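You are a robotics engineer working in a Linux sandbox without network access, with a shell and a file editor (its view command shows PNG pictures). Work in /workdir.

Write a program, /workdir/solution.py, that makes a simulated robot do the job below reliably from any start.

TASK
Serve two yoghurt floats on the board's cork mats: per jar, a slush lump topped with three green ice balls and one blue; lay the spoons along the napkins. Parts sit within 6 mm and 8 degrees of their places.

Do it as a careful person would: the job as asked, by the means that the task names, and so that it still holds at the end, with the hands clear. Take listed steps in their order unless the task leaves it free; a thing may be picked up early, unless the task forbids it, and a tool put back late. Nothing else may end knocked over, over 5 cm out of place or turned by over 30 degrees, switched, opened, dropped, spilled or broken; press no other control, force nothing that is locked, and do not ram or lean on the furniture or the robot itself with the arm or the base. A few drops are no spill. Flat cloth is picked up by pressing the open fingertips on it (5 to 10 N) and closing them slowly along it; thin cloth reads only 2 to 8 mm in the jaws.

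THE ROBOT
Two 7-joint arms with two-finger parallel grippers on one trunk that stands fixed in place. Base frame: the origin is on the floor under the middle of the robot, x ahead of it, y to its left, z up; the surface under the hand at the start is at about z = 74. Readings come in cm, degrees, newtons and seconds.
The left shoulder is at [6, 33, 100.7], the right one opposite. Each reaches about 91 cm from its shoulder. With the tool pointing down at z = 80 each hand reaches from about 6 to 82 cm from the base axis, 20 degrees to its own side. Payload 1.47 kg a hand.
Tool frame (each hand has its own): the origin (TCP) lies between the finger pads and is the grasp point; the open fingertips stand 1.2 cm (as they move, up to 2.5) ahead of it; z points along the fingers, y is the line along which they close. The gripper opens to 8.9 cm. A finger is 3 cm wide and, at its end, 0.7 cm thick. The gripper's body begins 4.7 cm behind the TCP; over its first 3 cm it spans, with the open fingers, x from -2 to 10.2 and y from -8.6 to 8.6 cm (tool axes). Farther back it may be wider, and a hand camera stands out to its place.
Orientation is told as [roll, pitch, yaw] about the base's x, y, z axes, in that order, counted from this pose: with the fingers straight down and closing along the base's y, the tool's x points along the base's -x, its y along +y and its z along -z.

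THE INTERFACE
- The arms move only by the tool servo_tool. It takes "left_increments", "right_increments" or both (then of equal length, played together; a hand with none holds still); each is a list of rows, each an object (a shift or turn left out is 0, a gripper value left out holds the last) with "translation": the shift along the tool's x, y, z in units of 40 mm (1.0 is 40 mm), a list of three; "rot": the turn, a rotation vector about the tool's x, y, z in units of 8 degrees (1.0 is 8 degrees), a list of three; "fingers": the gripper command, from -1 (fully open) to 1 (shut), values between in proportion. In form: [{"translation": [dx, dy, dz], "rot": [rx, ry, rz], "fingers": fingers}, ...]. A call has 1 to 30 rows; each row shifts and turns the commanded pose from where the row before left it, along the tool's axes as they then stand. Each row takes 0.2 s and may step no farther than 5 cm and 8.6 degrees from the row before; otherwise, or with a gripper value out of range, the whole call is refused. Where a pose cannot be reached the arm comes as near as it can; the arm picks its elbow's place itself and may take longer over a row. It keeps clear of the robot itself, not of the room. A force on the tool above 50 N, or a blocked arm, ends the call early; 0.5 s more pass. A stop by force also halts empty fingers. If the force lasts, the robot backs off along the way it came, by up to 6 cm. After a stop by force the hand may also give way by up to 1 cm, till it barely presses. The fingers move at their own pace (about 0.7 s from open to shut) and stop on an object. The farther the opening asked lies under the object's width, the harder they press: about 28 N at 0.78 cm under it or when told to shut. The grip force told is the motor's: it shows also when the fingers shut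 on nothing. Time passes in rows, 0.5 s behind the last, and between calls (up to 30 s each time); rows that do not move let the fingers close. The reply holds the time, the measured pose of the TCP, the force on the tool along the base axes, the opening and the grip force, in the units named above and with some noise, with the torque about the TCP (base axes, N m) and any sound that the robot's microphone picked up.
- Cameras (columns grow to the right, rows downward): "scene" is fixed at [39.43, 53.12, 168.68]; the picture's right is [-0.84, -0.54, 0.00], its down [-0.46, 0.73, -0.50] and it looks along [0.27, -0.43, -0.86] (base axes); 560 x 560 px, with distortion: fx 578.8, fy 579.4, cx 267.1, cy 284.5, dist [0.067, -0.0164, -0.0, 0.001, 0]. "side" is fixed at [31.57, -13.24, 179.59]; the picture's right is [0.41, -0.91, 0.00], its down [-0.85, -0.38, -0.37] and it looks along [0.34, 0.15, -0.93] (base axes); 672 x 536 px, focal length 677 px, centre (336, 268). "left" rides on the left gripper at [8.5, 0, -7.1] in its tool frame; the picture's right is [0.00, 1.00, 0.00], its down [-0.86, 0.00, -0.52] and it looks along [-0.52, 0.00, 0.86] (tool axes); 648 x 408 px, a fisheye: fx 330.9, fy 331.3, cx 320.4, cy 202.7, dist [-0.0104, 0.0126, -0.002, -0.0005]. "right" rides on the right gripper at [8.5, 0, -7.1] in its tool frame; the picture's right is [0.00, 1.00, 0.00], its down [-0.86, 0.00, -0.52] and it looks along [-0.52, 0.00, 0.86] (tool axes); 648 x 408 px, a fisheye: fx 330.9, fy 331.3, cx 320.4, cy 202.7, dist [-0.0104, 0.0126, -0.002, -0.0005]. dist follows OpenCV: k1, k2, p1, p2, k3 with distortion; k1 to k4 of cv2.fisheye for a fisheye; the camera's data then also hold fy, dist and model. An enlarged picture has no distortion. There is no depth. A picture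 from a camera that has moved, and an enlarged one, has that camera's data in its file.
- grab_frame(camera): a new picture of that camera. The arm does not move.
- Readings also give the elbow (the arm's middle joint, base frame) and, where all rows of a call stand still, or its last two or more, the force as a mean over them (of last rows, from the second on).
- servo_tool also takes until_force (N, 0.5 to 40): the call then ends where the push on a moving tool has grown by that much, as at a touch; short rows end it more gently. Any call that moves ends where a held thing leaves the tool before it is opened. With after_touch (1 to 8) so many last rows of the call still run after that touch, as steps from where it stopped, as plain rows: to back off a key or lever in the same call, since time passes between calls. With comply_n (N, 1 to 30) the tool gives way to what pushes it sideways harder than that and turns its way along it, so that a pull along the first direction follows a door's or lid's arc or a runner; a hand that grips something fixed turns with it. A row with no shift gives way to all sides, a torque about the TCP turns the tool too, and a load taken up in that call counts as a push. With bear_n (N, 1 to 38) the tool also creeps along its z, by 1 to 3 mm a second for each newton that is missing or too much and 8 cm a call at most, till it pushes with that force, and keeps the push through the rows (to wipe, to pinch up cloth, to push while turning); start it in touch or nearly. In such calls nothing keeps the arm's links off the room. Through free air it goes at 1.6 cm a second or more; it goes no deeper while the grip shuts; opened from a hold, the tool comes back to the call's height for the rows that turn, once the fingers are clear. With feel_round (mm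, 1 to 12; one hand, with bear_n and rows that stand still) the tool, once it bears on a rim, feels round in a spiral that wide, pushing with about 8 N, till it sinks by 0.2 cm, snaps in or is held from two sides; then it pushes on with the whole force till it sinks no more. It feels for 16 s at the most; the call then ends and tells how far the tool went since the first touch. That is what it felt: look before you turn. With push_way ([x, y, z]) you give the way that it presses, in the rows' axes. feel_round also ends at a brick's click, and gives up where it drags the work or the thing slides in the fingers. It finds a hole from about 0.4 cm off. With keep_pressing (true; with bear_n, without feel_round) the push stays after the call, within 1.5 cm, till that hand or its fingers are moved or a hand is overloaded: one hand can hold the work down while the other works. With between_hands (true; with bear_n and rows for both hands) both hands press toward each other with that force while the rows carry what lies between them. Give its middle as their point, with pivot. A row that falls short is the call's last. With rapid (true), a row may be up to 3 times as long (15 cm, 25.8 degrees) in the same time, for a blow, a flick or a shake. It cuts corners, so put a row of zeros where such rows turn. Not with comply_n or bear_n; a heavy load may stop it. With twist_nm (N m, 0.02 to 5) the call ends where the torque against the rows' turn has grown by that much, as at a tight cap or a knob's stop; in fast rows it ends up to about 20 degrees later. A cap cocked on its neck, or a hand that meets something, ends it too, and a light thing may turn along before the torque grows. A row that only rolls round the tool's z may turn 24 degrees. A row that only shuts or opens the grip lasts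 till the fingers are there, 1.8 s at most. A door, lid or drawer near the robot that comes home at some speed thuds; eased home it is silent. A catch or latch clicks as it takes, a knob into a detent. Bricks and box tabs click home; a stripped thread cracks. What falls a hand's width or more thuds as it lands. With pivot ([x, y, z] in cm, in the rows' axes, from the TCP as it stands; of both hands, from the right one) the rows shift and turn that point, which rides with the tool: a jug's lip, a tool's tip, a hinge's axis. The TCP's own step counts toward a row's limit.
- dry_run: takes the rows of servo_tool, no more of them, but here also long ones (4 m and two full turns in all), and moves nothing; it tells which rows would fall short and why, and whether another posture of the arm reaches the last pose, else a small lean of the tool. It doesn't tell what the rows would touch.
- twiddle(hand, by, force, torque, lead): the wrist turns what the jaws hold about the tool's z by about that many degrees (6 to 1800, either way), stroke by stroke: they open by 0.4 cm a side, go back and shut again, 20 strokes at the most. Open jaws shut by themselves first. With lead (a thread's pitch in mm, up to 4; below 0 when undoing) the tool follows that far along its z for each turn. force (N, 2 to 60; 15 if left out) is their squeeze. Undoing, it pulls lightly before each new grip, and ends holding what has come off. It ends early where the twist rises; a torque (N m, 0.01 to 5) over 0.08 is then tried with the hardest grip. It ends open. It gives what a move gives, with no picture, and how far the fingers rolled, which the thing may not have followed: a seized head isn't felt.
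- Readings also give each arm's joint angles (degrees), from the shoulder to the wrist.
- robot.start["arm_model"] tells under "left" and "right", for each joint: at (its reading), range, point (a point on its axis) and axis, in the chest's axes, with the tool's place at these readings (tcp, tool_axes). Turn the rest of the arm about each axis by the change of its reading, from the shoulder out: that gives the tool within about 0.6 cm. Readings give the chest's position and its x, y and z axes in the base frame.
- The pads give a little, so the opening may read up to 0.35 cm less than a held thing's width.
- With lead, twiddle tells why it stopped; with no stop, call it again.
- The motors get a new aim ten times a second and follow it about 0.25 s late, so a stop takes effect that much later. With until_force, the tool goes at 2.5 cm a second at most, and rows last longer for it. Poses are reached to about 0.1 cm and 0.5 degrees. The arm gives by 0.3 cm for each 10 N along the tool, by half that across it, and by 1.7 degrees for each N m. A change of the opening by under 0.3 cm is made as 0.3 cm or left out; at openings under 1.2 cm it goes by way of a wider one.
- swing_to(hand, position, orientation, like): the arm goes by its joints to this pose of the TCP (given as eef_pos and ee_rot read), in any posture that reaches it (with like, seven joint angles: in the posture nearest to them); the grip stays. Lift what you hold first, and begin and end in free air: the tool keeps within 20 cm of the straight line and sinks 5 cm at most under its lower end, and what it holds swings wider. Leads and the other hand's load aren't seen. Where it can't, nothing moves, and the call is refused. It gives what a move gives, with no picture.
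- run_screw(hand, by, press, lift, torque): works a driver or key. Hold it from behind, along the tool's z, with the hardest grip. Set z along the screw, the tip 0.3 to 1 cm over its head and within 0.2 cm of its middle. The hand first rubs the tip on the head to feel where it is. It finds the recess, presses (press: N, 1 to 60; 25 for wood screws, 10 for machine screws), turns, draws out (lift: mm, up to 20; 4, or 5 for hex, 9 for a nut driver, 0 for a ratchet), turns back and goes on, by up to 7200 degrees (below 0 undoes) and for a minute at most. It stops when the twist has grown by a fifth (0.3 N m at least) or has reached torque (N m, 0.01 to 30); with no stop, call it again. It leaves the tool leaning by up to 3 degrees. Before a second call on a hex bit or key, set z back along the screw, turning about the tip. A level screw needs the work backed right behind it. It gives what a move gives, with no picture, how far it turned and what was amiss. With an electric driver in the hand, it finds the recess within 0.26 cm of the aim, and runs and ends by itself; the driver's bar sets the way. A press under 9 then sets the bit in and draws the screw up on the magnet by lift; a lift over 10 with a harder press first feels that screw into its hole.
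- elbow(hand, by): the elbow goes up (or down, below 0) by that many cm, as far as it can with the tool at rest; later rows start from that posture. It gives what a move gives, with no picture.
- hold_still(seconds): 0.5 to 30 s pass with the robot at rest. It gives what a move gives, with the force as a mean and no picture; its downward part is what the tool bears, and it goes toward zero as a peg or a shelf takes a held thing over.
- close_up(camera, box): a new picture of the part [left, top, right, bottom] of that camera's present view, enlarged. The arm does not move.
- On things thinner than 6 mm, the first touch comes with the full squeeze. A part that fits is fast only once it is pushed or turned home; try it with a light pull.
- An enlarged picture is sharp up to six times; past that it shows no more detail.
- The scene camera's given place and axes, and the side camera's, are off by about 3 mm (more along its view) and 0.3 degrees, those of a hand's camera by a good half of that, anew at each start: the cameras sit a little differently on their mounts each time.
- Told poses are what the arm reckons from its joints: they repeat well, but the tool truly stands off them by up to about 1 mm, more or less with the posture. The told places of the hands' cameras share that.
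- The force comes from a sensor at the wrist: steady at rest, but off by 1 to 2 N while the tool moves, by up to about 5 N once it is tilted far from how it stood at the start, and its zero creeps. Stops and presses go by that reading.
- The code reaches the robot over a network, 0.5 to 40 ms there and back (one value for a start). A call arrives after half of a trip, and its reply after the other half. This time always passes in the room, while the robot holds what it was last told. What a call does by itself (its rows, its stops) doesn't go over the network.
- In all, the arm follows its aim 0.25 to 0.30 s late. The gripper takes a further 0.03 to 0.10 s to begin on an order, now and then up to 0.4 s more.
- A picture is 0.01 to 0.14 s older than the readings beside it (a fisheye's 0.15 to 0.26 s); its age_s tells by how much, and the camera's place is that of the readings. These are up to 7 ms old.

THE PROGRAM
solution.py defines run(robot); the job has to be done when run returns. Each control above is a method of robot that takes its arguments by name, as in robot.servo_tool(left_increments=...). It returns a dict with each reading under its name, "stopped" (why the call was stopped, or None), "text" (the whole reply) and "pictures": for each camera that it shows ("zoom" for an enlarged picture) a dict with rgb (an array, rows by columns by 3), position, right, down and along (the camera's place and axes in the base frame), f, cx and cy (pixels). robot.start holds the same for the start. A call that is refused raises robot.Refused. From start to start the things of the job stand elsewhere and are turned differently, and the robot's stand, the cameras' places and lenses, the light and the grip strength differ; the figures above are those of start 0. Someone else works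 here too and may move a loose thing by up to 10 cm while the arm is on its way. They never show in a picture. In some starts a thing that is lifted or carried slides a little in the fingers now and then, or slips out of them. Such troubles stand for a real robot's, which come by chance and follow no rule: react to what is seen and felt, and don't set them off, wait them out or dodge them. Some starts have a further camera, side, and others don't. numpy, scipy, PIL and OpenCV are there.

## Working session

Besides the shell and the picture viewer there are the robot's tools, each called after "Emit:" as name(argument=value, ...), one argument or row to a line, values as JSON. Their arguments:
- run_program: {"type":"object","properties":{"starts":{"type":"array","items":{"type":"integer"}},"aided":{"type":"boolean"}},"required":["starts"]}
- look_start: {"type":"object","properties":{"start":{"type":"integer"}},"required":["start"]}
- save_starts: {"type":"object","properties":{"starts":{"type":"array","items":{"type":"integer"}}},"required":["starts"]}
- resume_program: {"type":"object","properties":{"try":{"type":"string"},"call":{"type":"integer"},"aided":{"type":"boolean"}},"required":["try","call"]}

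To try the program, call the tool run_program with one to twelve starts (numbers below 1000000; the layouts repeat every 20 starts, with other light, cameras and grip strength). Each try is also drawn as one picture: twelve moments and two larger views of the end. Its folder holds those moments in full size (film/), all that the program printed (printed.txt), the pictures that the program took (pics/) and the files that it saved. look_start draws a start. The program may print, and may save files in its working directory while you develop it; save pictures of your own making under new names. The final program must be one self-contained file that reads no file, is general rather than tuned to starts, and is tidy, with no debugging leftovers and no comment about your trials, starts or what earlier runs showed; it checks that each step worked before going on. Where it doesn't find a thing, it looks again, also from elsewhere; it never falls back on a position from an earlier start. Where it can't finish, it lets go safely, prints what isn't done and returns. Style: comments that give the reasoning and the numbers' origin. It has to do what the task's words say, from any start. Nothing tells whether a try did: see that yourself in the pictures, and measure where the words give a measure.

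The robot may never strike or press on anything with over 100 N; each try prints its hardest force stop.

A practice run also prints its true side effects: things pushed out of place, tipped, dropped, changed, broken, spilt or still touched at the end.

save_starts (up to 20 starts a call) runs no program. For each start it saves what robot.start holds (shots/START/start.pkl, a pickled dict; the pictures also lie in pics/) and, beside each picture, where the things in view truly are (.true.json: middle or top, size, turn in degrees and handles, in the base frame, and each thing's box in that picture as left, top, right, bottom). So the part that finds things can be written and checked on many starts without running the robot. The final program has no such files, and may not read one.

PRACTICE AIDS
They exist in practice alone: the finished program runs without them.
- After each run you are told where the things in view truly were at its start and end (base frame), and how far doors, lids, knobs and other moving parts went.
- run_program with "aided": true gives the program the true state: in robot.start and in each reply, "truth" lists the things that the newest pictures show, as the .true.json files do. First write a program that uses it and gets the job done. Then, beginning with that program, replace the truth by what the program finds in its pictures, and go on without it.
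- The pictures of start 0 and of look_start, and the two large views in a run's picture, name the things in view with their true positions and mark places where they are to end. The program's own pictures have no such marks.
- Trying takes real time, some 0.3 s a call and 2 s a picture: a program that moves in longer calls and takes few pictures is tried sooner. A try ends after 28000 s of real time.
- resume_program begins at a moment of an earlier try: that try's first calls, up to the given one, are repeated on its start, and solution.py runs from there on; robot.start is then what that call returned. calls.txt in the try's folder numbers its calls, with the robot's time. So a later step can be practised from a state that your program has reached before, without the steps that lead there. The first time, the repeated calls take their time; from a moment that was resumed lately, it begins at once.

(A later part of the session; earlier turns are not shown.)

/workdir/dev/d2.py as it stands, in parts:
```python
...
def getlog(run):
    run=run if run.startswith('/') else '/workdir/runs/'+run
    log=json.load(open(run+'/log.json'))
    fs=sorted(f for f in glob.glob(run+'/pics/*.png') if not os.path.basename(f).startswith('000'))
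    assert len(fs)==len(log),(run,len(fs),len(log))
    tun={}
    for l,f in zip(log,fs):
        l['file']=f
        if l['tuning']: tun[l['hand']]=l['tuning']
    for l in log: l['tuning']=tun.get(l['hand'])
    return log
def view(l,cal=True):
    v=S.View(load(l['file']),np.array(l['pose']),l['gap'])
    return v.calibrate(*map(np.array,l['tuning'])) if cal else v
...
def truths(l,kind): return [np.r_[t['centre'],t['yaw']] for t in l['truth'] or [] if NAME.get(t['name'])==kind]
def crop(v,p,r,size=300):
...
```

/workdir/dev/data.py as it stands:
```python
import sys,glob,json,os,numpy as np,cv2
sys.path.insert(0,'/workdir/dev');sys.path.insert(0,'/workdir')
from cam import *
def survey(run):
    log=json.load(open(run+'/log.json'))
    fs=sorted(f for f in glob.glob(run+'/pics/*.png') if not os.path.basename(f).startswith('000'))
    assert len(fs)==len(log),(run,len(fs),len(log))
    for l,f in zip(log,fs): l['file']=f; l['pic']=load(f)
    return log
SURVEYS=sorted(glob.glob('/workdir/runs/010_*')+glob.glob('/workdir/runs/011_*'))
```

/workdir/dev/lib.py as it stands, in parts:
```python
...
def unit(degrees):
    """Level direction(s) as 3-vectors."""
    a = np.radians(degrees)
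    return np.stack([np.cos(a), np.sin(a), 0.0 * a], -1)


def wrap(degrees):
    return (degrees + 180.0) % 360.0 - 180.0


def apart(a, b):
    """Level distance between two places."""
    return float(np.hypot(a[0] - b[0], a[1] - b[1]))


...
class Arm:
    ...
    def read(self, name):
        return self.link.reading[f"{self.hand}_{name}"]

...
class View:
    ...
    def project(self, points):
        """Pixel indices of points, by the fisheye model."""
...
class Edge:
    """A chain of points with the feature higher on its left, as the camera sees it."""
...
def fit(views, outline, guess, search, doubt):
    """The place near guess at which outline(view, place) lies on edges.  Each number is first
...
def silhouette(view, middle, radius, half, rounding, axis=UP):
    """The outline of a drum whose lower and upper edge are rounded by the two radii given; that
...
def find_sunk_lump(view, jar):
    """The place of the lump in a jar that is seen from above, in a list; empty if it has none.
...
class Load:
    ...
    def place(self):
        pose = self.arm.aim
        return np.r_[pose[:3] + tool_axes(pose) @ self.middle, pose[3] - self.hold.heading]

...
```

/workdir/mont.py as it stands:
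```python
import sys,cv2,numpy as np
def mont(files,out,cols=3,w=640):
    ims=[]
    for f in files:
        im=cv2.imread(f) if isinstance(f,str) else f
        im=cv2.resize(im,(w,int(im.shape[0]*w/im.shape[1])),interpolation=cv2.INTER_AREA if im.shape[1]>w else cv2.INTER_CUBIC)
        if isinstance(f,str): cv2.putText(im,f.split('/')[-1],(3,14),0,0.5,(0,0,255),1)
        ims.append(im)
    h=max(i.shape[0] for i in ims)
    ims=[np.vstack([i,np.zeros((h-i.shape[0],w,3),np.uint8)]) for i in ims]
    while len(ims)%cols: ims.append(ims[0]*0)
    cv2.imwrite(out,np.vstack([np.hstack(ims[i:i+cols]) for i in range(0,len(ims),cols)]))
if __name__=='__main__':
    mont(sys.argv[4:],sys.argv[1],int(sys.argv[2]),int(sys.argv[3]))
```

View /workdir/m.png

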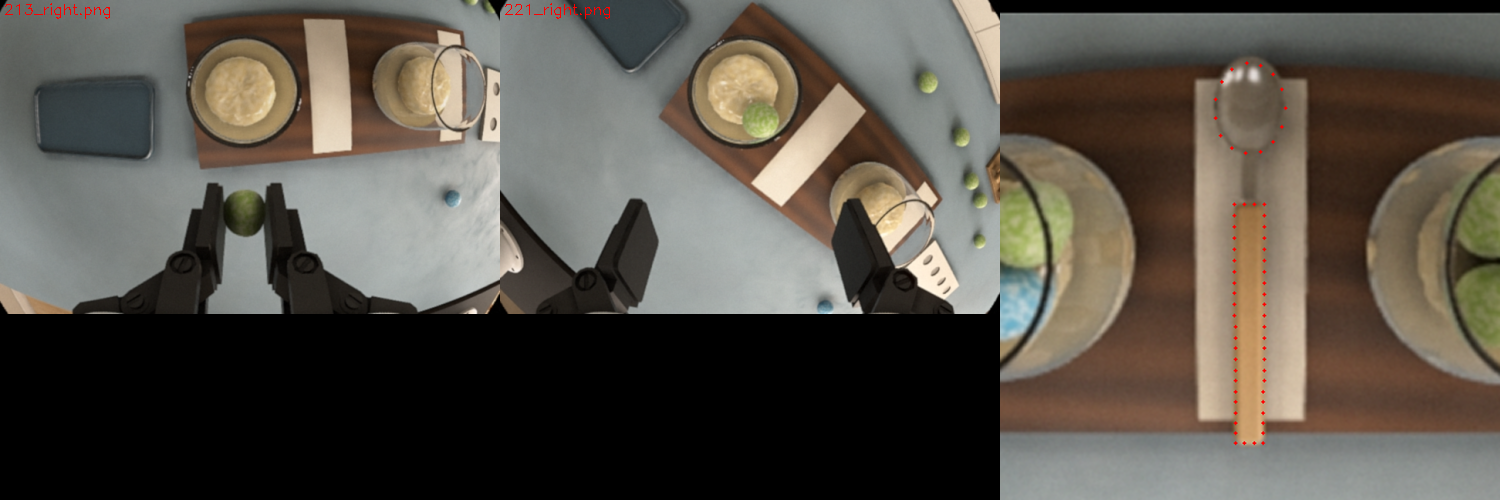

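```bash
cd /workdir/dev && ls ../runs/028_start169/pics | head -4 && python3 - <<'E'
s=open('d2.py').read()
s=s.replace("""    assert len(fs)==len(log),(run,len(fs),len(log))""","""    fs.sort(key=lambda f:int(os.path.basename(f).split('_')[0]))
    if len(fs)==len(log)+1: fs=fs[1:]
    assert len(fs)==len(log),(run,len(fs),len(log))""")
open('d2.py','w').write(s)
E
python3 - <<'E'
from d2 import *
log=getlog('028_start169')
ims=[]
for i in (11,12,13,14,15,16,17,100):
    l=log[i];v=view(l)
    j=[t for t in truths(l,'jar') if t[1]<0][0]
    im,draw=crop(v,np.r_[j[:2],81.0],5.0,340);ims.append(im);print(i,l['pose'])
cv2.imwrite('/workdir/m.png',np.vstack([np.hstack(ims[:4]),np.hstack(ims[4:])]))
E
```

```text
1009_right.json
1009_right.png
1020_right.json
1020_right.png
11 [54.91, -6.77, 89.63, -0.20000000000004547, 15.9, -0.0]
12 [59.0, -12.64, 89.57, 70.5, 15.8, -0.2]
13 [60.57, -13.06, 89.68, 85.50000000000001, 15.9, -0.2]
14 [60.58, -13.03, 89.33, 85.6, 15.7, 0.1]
15 [60.55, -12.94, 89.65, 85.60000000000001, 15.8, 0.1]
16 [60.58, -13.16, 89.67, 85.4, 16.0, -0.1]
17 [60.44, -13.09, 89.57, 85.6, 15.9, -0.1]
100 [63.53, -12.42, 89.64, 115.9, 15.7, -0.1]
```

View /workdir/m.png

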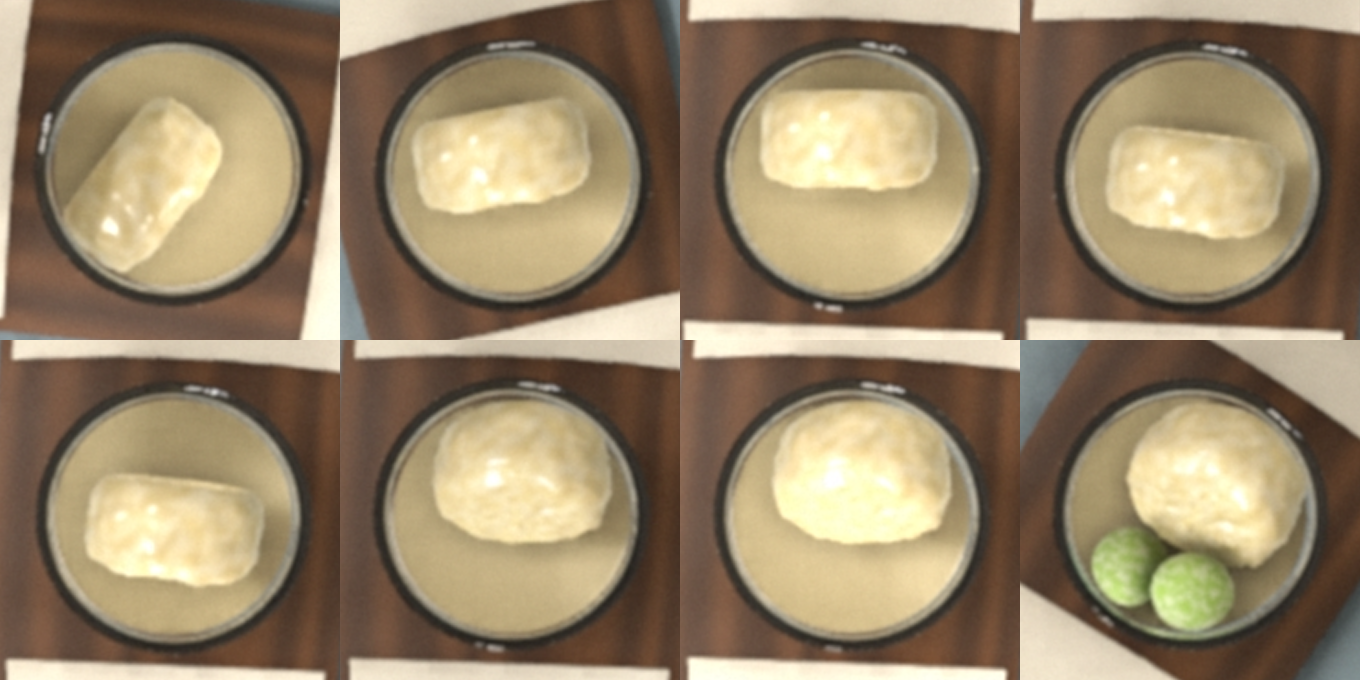

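```bash
cd /workdir/dev && cat t_ldrop.py && python3 t_ldrop.py 2>&1 | cut -c1-200 | tail -40; cat t_sunk.py
```

```text
from d2 import *
import re
for run in sorted(glob.glob('/workdir/runs/01[5-9]_*')+glob.glob('/workdir/runs/0[2-9]*')) if len(sys.argv)<2 else sys.argv[1:]:
    try: log=json.load(open(run+'/log.json'))
    except Exception: continue
    for i,l in enumerate(log[:-1]):
        if l.get('load') and l['load'][0]=='lump' and 'put_in_jar' in l['by'] and l['truth']:
            h=[t for t in l['truth'] if t['name']=='slush lump' and t['centre'][2]>84]
            n=log[i+1];J=truths(n,'jar')
            if not J or not h: continue
            J=min(J,key=lambda j:S.apart(j,l['pose']))
            t=[t for t in n['truth'] if t['name']=='slush lump' and S.apart(t['centre'],J)<3]
            if not t: print(run[-12:],'lost');continue
            e=np.array(t[0]['centre'])-J[:3];hd=l['pose'][3]
            print(run[-12:],'inhand tilt',h[0]['tilt'],'pose tilt',round(l['pose'][4]),'mid',np.round(l['load'][1],2),'yaw-head',round(S.wrap(h[0]['yaw']-hd)),'| fwd %.2f side %.2f z %.1f tilt %d'%(e@S.unit(hd),e@S.unit(hd+90),e[2],t[0]['tilt']),'dyaw',round(S.wrap(t[0]['yaw']-h[0]['yaw'])))
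s/016_start0 inhand tilt 11 pose tilt 16 mid [-0.14 -0.    2.47] yaw-head -62 | fwd 0.91 side -0.17 z 0.1 tilt 0 dyaw 14
s/016_start0 inhand tilt 8 pose tilt 16 mid [-0.03 -0.    2.33] yaw-head -79 | fwd -0.88 side 0.18 z 0.1 tilt 0 dyaw 2
s/016_start1 inhand tilt 16 pose tilt 16 mid [-0.   -0.    2.22] yaw-head -122 | fwd 0.79 side -0.62 z 0.1 tilt 0 dyaw 24
s/016_start1 inhand tilt 16 pose tilt 16 mid [-0.04  0.    2.25] yaw-head -94 | fwd 0.39 side -0.47 z 0.1 tilt 0 dyaw -2
s/016_start2 inhand tilt 0 pose tilt 16 mid [-0.04  0.    2.37] yaw-head -1 | fwd 0.53 side 0.07 z 0.1 tilt 0 dyaw 15
s/016_start2 inhand tilt 16 pose tilt 16 mid [-0.08  0.    2.19] yaw-head -77 | fwd 0.44 side 0.83 z 0.1 tilt 0 dyaw -10
s/016_start4 inhand tilt 16 pose tilt 16 mid [-0.01 -0.    2.23] yaw-head -127 | fwd 0.69 side -0.41 z 0.1 tilt 0 dyaw -5
s/016_start4 inhand tilt 8 pose tilt 16 mid [-0.05  0.    2.26] yaw-head -98 | fwd -0.03 side -0.94 z 0.1 tilt 0 dyaw -14
s/021_start0 inhand tilt 8 pose tilt 16 mid [-0.15  0.    2.43] yaw-head -64 | fwd 0.60 side -0.23 z 0.1 tilt 0 dyaw 9
s/021_start0 inhand tilt 8 pose tilt 16 mid [0.04 0.   2.34] yaw-head -79 | fwd 0.81 side -0.30 z 0.1 tilt 0 dyaw 7
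s/021_start2 inhand tilt 0 pose tilt 16 mid [-0.02  0.    2.41] yaw-head -1 | fwd 0.83 side 0.36 z 0.1 tilt 0 dyaw 0
s/021_start2 inhand tilt 16 pose tilt 16 mid [-0.02  0.    2.18] yaw-head -77 | fwd -0.89 side -0.06 z 0.1 tilt 0 dyaw -1
022_start106 inhand tilt 17 pose tilt 16 mid [0.06 0.   2.17] yaw-head -55 | fwd 0.85 side 0.56 z 0.1 tilt 0 dyaw 1
022_start106 inhand tilt 16 pose tilt 16 mid [-0.   -0.    2.22] yaw-head -41 | fwd 0.65 side -0.32 z 0.1 tilt 1 dyaw -1
022_start127 inhand tilt 16 pose tilt 16 mid [0.01 0.   2.24] yaw-head -50 | fwd -0.11 side 0.80 z 0.1 tilt 0 dyaw -3
022_start127 inhand tilt 16 pose tilt 16 mid [ 0.01 -0.    2.21] yaw-head -95 | fwd -0.04 side -0.14 z 0.1 tilt 0 dyaw -11
022_start148 inhand tilt 16 pose tilt 16 mid [0.06 0.   2.23] yaw-head -131 | fwd 0.33 side -0.97 z 0.1 tilt 0 dyaw 6
022_start148 inhand tilt 16 pose tilt 16 mid [ 0.02 -0.    2.22] yaw-head -101 | fwd 0.14 side 0.14 z 0.1 tilt 0 dyaw -2
022_start169 inhand tilt 16 pose tilt 16 mid [0.02 0.   2.22] yaw-head -139 | fwd -0.24 side 1.02 z 1.1 tilt 42 dyaw 8
022_start169 inhand tilt 16 pose tilt 16 mid [ 0.03 -0.    2.23] yaw-head -109 | fwd -0.88 side 0.53 z 1.2 tilt 94 dyaw 114
022_start211 inhand tilt 19 pose tilt 16 mid [-0.01  0.    2.19] yaw-head -43 | fwd 0.50 side -0.10 z 0.1 tilt 0 dyaw 1
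022_start211 inhand tilt 16 pose tilt 16 mid [-0.03  0.    2.16] yaw-head -76 | fwd -0.27 side -0.90 z 0.1 tilt 0 dyaw 3
022_start232 inhand tilt 16 pose tilt 16 mid [0.   0.   2.26] yaw-head -48 | fwd -0.73 side 0.42 z 0.1 tilt 0 dyaw 24
022_start232 inhand tilt 16 pose tilt 16 mid [-0.1  -0.    2.23] yaw-head -92 | fwd 0.00 side 0.00 z 0.1 tilt 0 dyaw -1
022_start253 inhand tilt 16 pose tilt 16 mid [0.03 0.   2.17] yaw-head -47 | fwd -0.54 side 0.48 z 0.1 tilt 0 dyaw 4
022_start253 inhand tilt 16 pose tilt 16 mid [ 0.04 -0.    2.18] yaw-head -77 | fwd 0.60 side -0.23 z 0.1 tilt 0 dyaw 4
from d2 import *
ims=[]
for run in sorted(glob.glob('/workdir/runs/022_*')+glob.glob('/workdir/runs/021_*')) if len(sys.argv)<2 else sys.argv[1:]:
    log=getlog(run);out=[];seen=set()
    for i,l in enumerate(log):
        if 'overlook' not in l['by'] or l['load']: continue
        v=view(l);J=[t for t in truths(l,'jar') if S.apart(t,v.eye)<8 and t[2]>79]
        if not J: continue
        J=J[0]
        if any(S.apart(t,J)<3 for k in S.BALLS for t in truths(l,k)): continue
        T=[t for t in l['truth'] if t['name']=='slush lump' and S.apart(t['centre'],J)<3]
        key=(tuple(J[:2]),T and tuple(T[0]['centre']),round(l['pose'][3]/10),l['hand'])
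        if str(key) in seen: continue
        seen.add(str(key))
        t0=time.time();r=S.find_sunk_lump(v,J);f=S.find_sunk_lump.last
        if not T: out.append(f'E{f.agree:.2f}')
        elif T[0]['tilt']<5: out.append(f"{f.agree:.2f}/{S.apart(f.place,T[0]['centre']):.2f}"+('!!' if f.place[2]>80.5 else ''))
        else: out.append(f"[tilt {T[0]['tilt']} {f.agree:.2f} {f.place-np.r_[T[0]['centre'],0]} {time.time()-t0:.1f}s]")
    print(run[-8:],*out)
```

```bash
cd /workdir/dev && cat > t_edge.py <<'E'
from d2 import *
import itertools
cases=[]
for run,idx in (('028_start169',(11,12,13,14,15)),('022_start169',(25,26)),('027_start169',(9,))):
    log=getlog(run)
    for i in idx:
        l=log[i];v=view(l)
        J=[t for t in truths(l,'jar') if t[1]<0][0]
        T=[t for t in l['truth'] if t['name']=='slush lump' and S.apart(t['centre'],J)<3][0]
        f=S.find_sunk_lump(v,J)[0]
        yaw=f[3] if abs(S.wrap(f[3]-245))<90 else f[3]+180
        cases.append((v,np.r_[f[:3],yaw]));print(run,i,T['tilt'],f)
ims=[]
for v,p in cases:
    # rectified on the lump's middle plane, top toward the picture's bottom
    u,w=np.meshgrid(np.linspace(-3.2,3.2,320),np.linspace(-2.2,2.2,220))
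    P=p[:3]+u[...,None]*S.unit(p[3]+90)+w[...,None]*S.unit(p[3])+[0,0,0.5]
    ims.append(cv2.remap(np.asarray(v.picture['rgb'])[...,::-1].copy(),v.project(P),None,cv2.INTER_CUBIC))
cv2.imwrite('/workdir/m.png',np.vstack([np.hstack(ims[:4]),np.hstack(ims[4:])]))
for edges,half,rough in itertools.product(((0.5,1.0),(0.3,1.0),(0.3,1.3),(0.4,0.8),(0.2,0.7),(0.4,1.3)),(1.3,1.36),(0.07,0.03)):
    out=[]
    for v,p in cases:
        def ol(view,pl): return [S.Edge(S.silhouette(view,pl[:3],2.5,half,edges,S.unit(pl[3])),'light',0.1,rough)]
        a,b=(S.fit([v],ol,p+[0,0,0,d],(.3,.3,0,0),(2,2,.05,10)).agree for d in (0,180))
        out.append(f'{a:.2f}{a-b:+.2f}')
    print(edges,half,rough,*out)
E
python3 t_edge.py
```

```text
028_start169 11 94 [ 60.65  -5.99  81.11 231.54]
028_start169 12 96 [ 60.99  -6.31  81.09 260.27]
028_start169 13 96 [ 61.13  -5.89  81.1  265.05]
028_start169 14 96 [61.11 -6.98 81.1  77.25]
028_start169 15 96 [61.07 -7.14 81.1  78.65]
022_start169 25 94 [ 60.58  -5.86  81.1  231.23]
022_start169 26 94 [ 60.65  -5.82  81.09 231.95]
027_start169 9 94 [ 60.69  -5.98  81.1  231.67]
(0.5, 1.0) 1.3 0.07 0.90+0.08 0.97+0.10 0.98+0.08 0.93+0.00 0.77-0.12 0.90+0.12 0.92+0.12 0.92+0.10
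(0.5, 1.0) 1.3 0.03 0.85+0.15 0.93+0.22 0.97+0.27 0.80+0.05 0.60-0.08 0.83+0.15 0.92+0.22 0.85+0.13
(0.5, 1.0) 1.36 0.07 0.92+0.05 0.93+0.13 0.98+0.12 0.95+0.03 0.95-0.02 0.90+0.13 0.92+0.20 0.93+0.07
(0.5, 1.0) 1.36 0.03 0.90+0.23 0.78+0.20 0.80+0.12 0.95+0.17 0.92+0.08 0.77+0.17 0.77+0.12 0.92+0.27
(0.3, 1.0) 1.3 0.07 0.92+0.15 0.97+0.20 1.00+0.23 0.95+0.05 0.85-0.03 0.92+0.13 0.92+0.22 0.93+0.17
(0.3, 1.0) 1.3 0.03 0.92+0.25 0.97+0.30 0.97+0.32 0.85+0.13 0.72-0.03 0.83+0.23 0.93+0.30 0.93+0.27
(0.3, 1.0) 1.36 0.07 0.93+0.13 0.85+0.13 0.85+0.03 0.95+0.10 0.95+0.10 0.87+0.07 0.90+0.28 0.93+0.10
(0.3, 1.0) 1.36 0.03 0.85+0.23 0.72+0.15 0.78+0.15 0.90+0.15 0.90+0.13 0.68+0.17 0.68+0.10 0.90+0.32
(0.3, 1.3) 1.3 0.07 0.87+0.08 0.93+0.23 0.95+0.20 0.77-0.02 0.70-0.08 0.83+0.00 0.88+0.10 0.85+0.07
(0.3, 1.3) 1.3 0.03 0.73+0.00 0.82+0.18 0.88+0.30 0.67+0.05 0.63+0.07 0.75+0.00 0.85+0.15 0.75+0.00
(0.3, 1.3) 1.36 0.07 0.92+0.12 0.88+0.15 0.88+0.15 0.92+0.17 0.90+0.12 0.87+0.10 0.82+0.10 0.90+0.12
(0.3, 1.3) 1.36 0.03 0.77+0.02 0.80+0.27 0.73+0.08 0.87+0.18 0.67-0.02 0.68-0.02 0.77+0.18 0.80+0.05
(0.4, 0.8) 1.3 0.07 0.92+0.07 0.98+0.15 0.98+0.10 0.95+0.02 0.93+0.02 0.92+0.03 0.90+0.07 0.95+0.08
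(0.4, 0.8) 1.3 0.03 0.93+0.20 0.97+0.23 0.97+0.20 0.92+0.07 0.77+0.00 0.88+0.22 0.95+0.20 0.95+0.23
(0.4, 0.8) 1.36 0.07 0.90+0.08 0.80+0.07 0.87-0.03 0.95+0.10 0.97+0.08 0.77+0.02 0.73+0.08 0.92+0.08
(0.4, 0.8) 1.36 0.03 0.83+0.20 0.75+0.13 0.65-0.03 0.92+0.10 0.93+0.10 0.62+0.07 0.72+0.10 0.78+0.15
(0.2, 0.7) 1.3 0.07 0.93+0.12 0.98+0.15 1.00+0.15 0.92+0.07 0.88-0.02 0.87+0.08 0.90+0.12 0.93+0.13
(0.2, 0.7) 1.3 0.03 0.90+0.13 0.93+0.18 0.90+0.12 0.87+0.08 0.83+0.03 0.83+0.15 0.88+0.08 0.92+0.17
(0.2, 0.7) 1.36 0.07 0.77+0.00 0.72+0.07 0.73-0.05 0.90+0.08 0.90+0.07 0.63+0.00 0.60-0.02 0.80+0.12
(0.2, 0.7) 1.36 0.03 0.67+0.07 0.60+0.02 0.65+0.00 0.77+0.05 0.83+0.05 0.53+0.07 0.52-0.05 0.70+0.10
(0.4, 1.3) 1.3 0.07 0.83+0.05 0.95+0.22 0.92+0.12 0.73-0.08 0.68-0.08 0.82+0.00 0.88+0.18 0.85+0.07
(0.4, 1.3) 1.3 0.03 0.68+0.02 0.80+0.15 0.87+0.25 0.68+0.03 0.57+0.02 0.75+0.03 0.83+0.18 0.67-0.07
(0.4, 1.3) 1.36 0.07 0.92+0.13 0.93+0.18 0.98+0.25 0.90+0.10 0.90+0.10 0.88+0.13 0.85+0.25 0.90+0.12
(0.4, 1.3) 1.36 0.03 0.75+0.00 0.83+0.27 0.78+0.15 0.88+0.22 0.70+0.03 0.70-0.03 0.80+0.22 0.78+0.05
```

View /workdir/m.png

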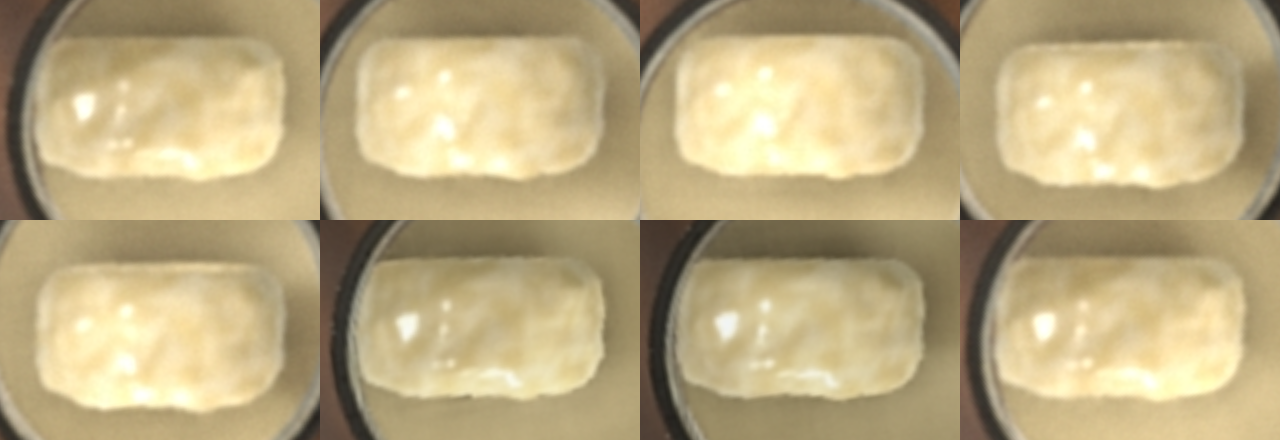

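```bash
cd /workdir/dev && cat > t_edge2.py <<'E'
exec(open('t_edge.py').read().split("ims=[]")[0])
log=getlog('028_start169')
for i in (16,17,40,100):
    l=log[i];v=view(l);J=[t for t in truths(l,'jar') if t[1]<0][0]
    f=S.find_sunk_lump(v,J); cases.append((v,f[0])) if f else print('none',i)
log=getlog('022_start169')
for i,l in enumerate(log):
    if 'overlook' in l['by'] and not l['load'] and l['truth']:
        v=view(l)
        for t in l['truth']:
            if t['name']=='slush lump' and 20<t['tilt']<60 and S.apart(t['centre'],v.eye)<3 and len(cases)<15:
                J=min(truths(l,'jar'),key=lambda j:S.apart(j,t['centre']));f=S.find_sunk_lump(v,J)
                print(i,t,f);cases.append((v,f[0]))
for edges,half,rough in itertools.product(((0.3,1.0),(0.35,0.9)),(1.3,1.33),(0.05,0.03)):
    out=[]
    for v,p in cases:
        def ol(view,pl):
            s,c=np.sin(np.radians(pl[4])),np.cos(np.radians(pl[4]))
            return [S.Edge(S.silhouette(view,pl[:3],2.5,half,edges,c*S.UP+s*S.unit(pl[3])),'light',0.1,rough)]
        a,b=(max((S.fit([v],ol,np.r_[p+[0,0,0,d],t],(.3,.3,0,0,0),(2,2,.05,10,10)) for t in (45,68,90)),key=lambda f:f.agree) for d in (0,180))
        out.append(f'{a.agree:.2f}{a.agree-b.agree:+.2f}/{a.place[4]:.0f}')
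    print(edges,half,rough,*out)
E
python3 t_edge2.py | tail -12
```

```text
022_start169 26 94 [ 60.65  -5.82  81.09 231.95]
027_start169 9 94 [ 60.69  -5.98  81.1  231.67]
none 40
19 {'name': 'slush lump', 'centre': [63.3, 10.2, 80.9], 'size': [5.0, 4.9, 2.6], 'yaw': -161.0, 'tilt': 42, 'foot_top_z': [77.6, 84.2]} [array([ 63.22,  10.18,  81.09, 231.02])]
(0.3, 1.0) 1.3 0.05 0.92+0.00/89 0.97+0.02/91 0.97-0.02/91 0.95-0.02/86 0.93-0.03/83 0.90+0.12/90 0.93+0.07/90 0.92+0.00/89 0.87-0.05/68 0.90+0.00/67 0.73+0.07/67 0.88+0.02/42
(0.3, 1.0) 1.3 0.03 0.92+0.03/89 0.95+0.15/91 0.97+0.00/91 0.93+0.02/87 0.90-0.05/83 0.85+0.08/90 0.92+0.08/90 0.92+0.05/89 0.87+0.07/68 0.87+0.03/67 0.63+0.08/66 0.92+0.07/49
(0.3, 1.0) 1.33 0.05 0.92+0.05/91 0.93+0.17/94 0.98+0.05/93 0.95+0.02/88 0.95+0.02/84 0.83+0.05/92 0.90+0.20/93 0.92+0.03/91 0.90+0.02/69 0.90-0.05/68 0.70-0.02/68 0.90+0.05/49
(0.3, 1.0) 1.33 0.03 0.90+0.05/92 0.90+0.25/94 0.92-0.02/94 0.95+0.12/89 0.93+0.05/87 0.78+0.08/92 0.83+0.18/93 0.92+0.10/92 0.88-0.02/69 0.87+0.12/68 0.63+0.03/67 0.85+0.00/50
(0.35, 0.9) 1.3 0.05 0.93+0.02/90 0.97-0.02/92 0.98-0.02/92 0.95-0.02/87 0.93-0.03/84 0.88+0.02/90 0.93+0.02/91 0.93+0.02/90 0.88-0.03/68 0.88+0.05/67 0.68+0.02/69 0.90+0.05/41
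(0.35, 0.9) 1.3 0.03 0.92+0.00/90 0.97+0.02/92 0.98+0.00/92 0.92-0.02/86 0.88-0.05/84 0.88+0.07/91 0.93+0.07/91 0.93+0.03/90 0.88+0.02/68 0.85+0.07/67 0.60+0.00/68 0.88+0.03/50
(0.35, 0.9) 1.33 0.05 0.95+0.07/92 0.95+0.07/95 1.00+0.02/94 0.95+0.02/90 0.97+0.03/86 0.87+0.08/93 0.90+0.20/93 0.93+0.03/92 0.92+0.02/69 0.90+0.03/69 0.67+0.00/67 0.90+0.03/41
(0.35, 0.9) 1.33 0.03 0.90+0.08/93 0.88+0.05/95 0.97+0.05/94 0.93+0.05/90 0.92+0.02/88 0.83+0.07/93 0.85+0.17/94 0.92+0.07/92 0.90+0.23/69 0.90+0.10/69 0.63+0.08/66 0.80+0.00/46
```

```bash
cd /workdir/dev && sed -e 's/(2,2,.05,10,10)) for t in (45,68,90)/(2,2,.05,10,.1)) for t in (45,68,95)/' -e 's/(0.05,0.03))/(0.07,0.05,0.03))/' t_edge2.py > t_edge3.py && python3 t_edge3.py | tail -12
```

```text
(0.3, 1.0) 1.3 0.07 0.90+0.15/95 0.95+0.30/95 0.97+0.23/95 0.72+0.00/95 0.63-0.08/95 0.82+0.13/95 0.87+0.13/95 0.90+0.15/95 0.92+0.20/68 0.90+0.17/68 0.78+0.15/68 0.90+0.08/45
(0.3, 1.0) 1.3 0.05 0.75+0.05/95 0.92+0.30/95 0.92+0.23/95 0.68+0.10/95 0.63-0.05/95 0.75+0.08/95 0.85+0.15/95 0.73+0.02/95 0.87+0.18/68 0.88+0.15/68 0.72+0.10/68 0.90+0.10/45
(0.3, 1.0) 1.3 0.03 0.63-0.02/95 0.87+0.27/95 0.87+0.22/95 0.62+0.10/95 0.63+0.15/95 0.67+0.08/95 0.77+0.08/95 0.62-0.05/95 0.87+0.20/68 0.87+0.15/68 0.62+0.03/68 0.82+0.03/45
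(0.3, 1.0) 1.33 0.07 0.88+0.13/95 0.97+0.30/95 1.00+0.23/95 0.87+0.15/95 0.72-0.03/95 0.80+0.12/95 0.90+0.18/95 0.90+0.13/95 0.95+0.28/68 0.93+0.23/68 0.78+0.08/68 0.92+0.00/45
(0.3, 1.0) 1.33 0.05 0.85+0.13/95 0.92+0.28/95 0.93+0.22/95 0.73+0.08/95 0.62-0.05/95 0.80+0.27/95 0.85+0.15/95 0.88+0.17/95 0.93+0.27/68 0.92+0.23/68 0.65+0.05/68 0.87+0.02/45
(0.3, 1.0) 1.33 0.03 0.83+0.15/95 0.83+0.22/95 0.90+0.25/95 0.62+0.02/95 0.58+0.02/95 0.77+0.10/95 0.82+0.15/95 0.83+0.15/95 0.90+0.20/68 0.87+0.17/68 0.55+0.02/68 0.83+0.07/45
(0.35, 0.9) 1.3 0.07 0.90+0.28/95 0.97+0.30/95 1.00+0.22/95 0.75+0.00/95 0.80+0.05/95 0.82+0.08/95 0.90+0.18/95 0.90+0.15/95 0.92+0.20/68 0.90+0.15/68 0.80+0.13/68 0.92+0.02/45
(0.35, 0.9) 1.3 0.05 0.90+0.17/95 0.95+0.30/95 0.97+0.22/95 0.70+0.03/95 0.58+0.02/95 0.80+0.23/95 0.88+0.22/95 0.88+0.17/95 0.88+0.17/68 0.88+0.15/68 0.73+0.13/68 0.90+0.12/45
(0.35, 0.9) 1.3 0.03 0.75+0.08/95 0.93+0.33/95 0.93+0.27/95 0.62+0.03/95 0.52+0.03/95 0.78+0.30/95 0.88+0.32/95 0.77+0.08/95 0.88+0.20/68 0.87+0.17/68 0.58+0.05/68 0.78+0.05/45
(0.35, 0.9) 1.33 0.07 0.92+0.28/95 0.97+0.27/95 1.00+0.23/95 0.88+0.15/95 0.85+0.08/95 0.83+0.12/95 0.90+0.18/95 0.93+0.15/95 0.95+0.30/68 0.95+0.27/68 0.82+0.08/68 0.93+0.02/45
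(0.35, 0.9) 1.33 0.05 0.88+0.15/95 0.95+0.30/95 0.98+0.27/95 0.87+0.18/95 0.72+0.02/95 0.82+0.25/95 0.87+0.28/95 0.90+0.17/95 0.93+0.25/68 0.92+0.23/68 0.70+0.05/68 0.90+0.00/45
(0.35, 0.9) 1.33 0.03 0.87+0.18/95 0.88+0.23/95 0.93+0.28/95 0.78+0.15/95 0.62-0.02/95 0.80+0.28/95 0.82+0.23/95 0.88+0.18/95 0.93+0.27/68 0.87+0.17/68 0.60+0.05/68 0.87+0.02/45
```

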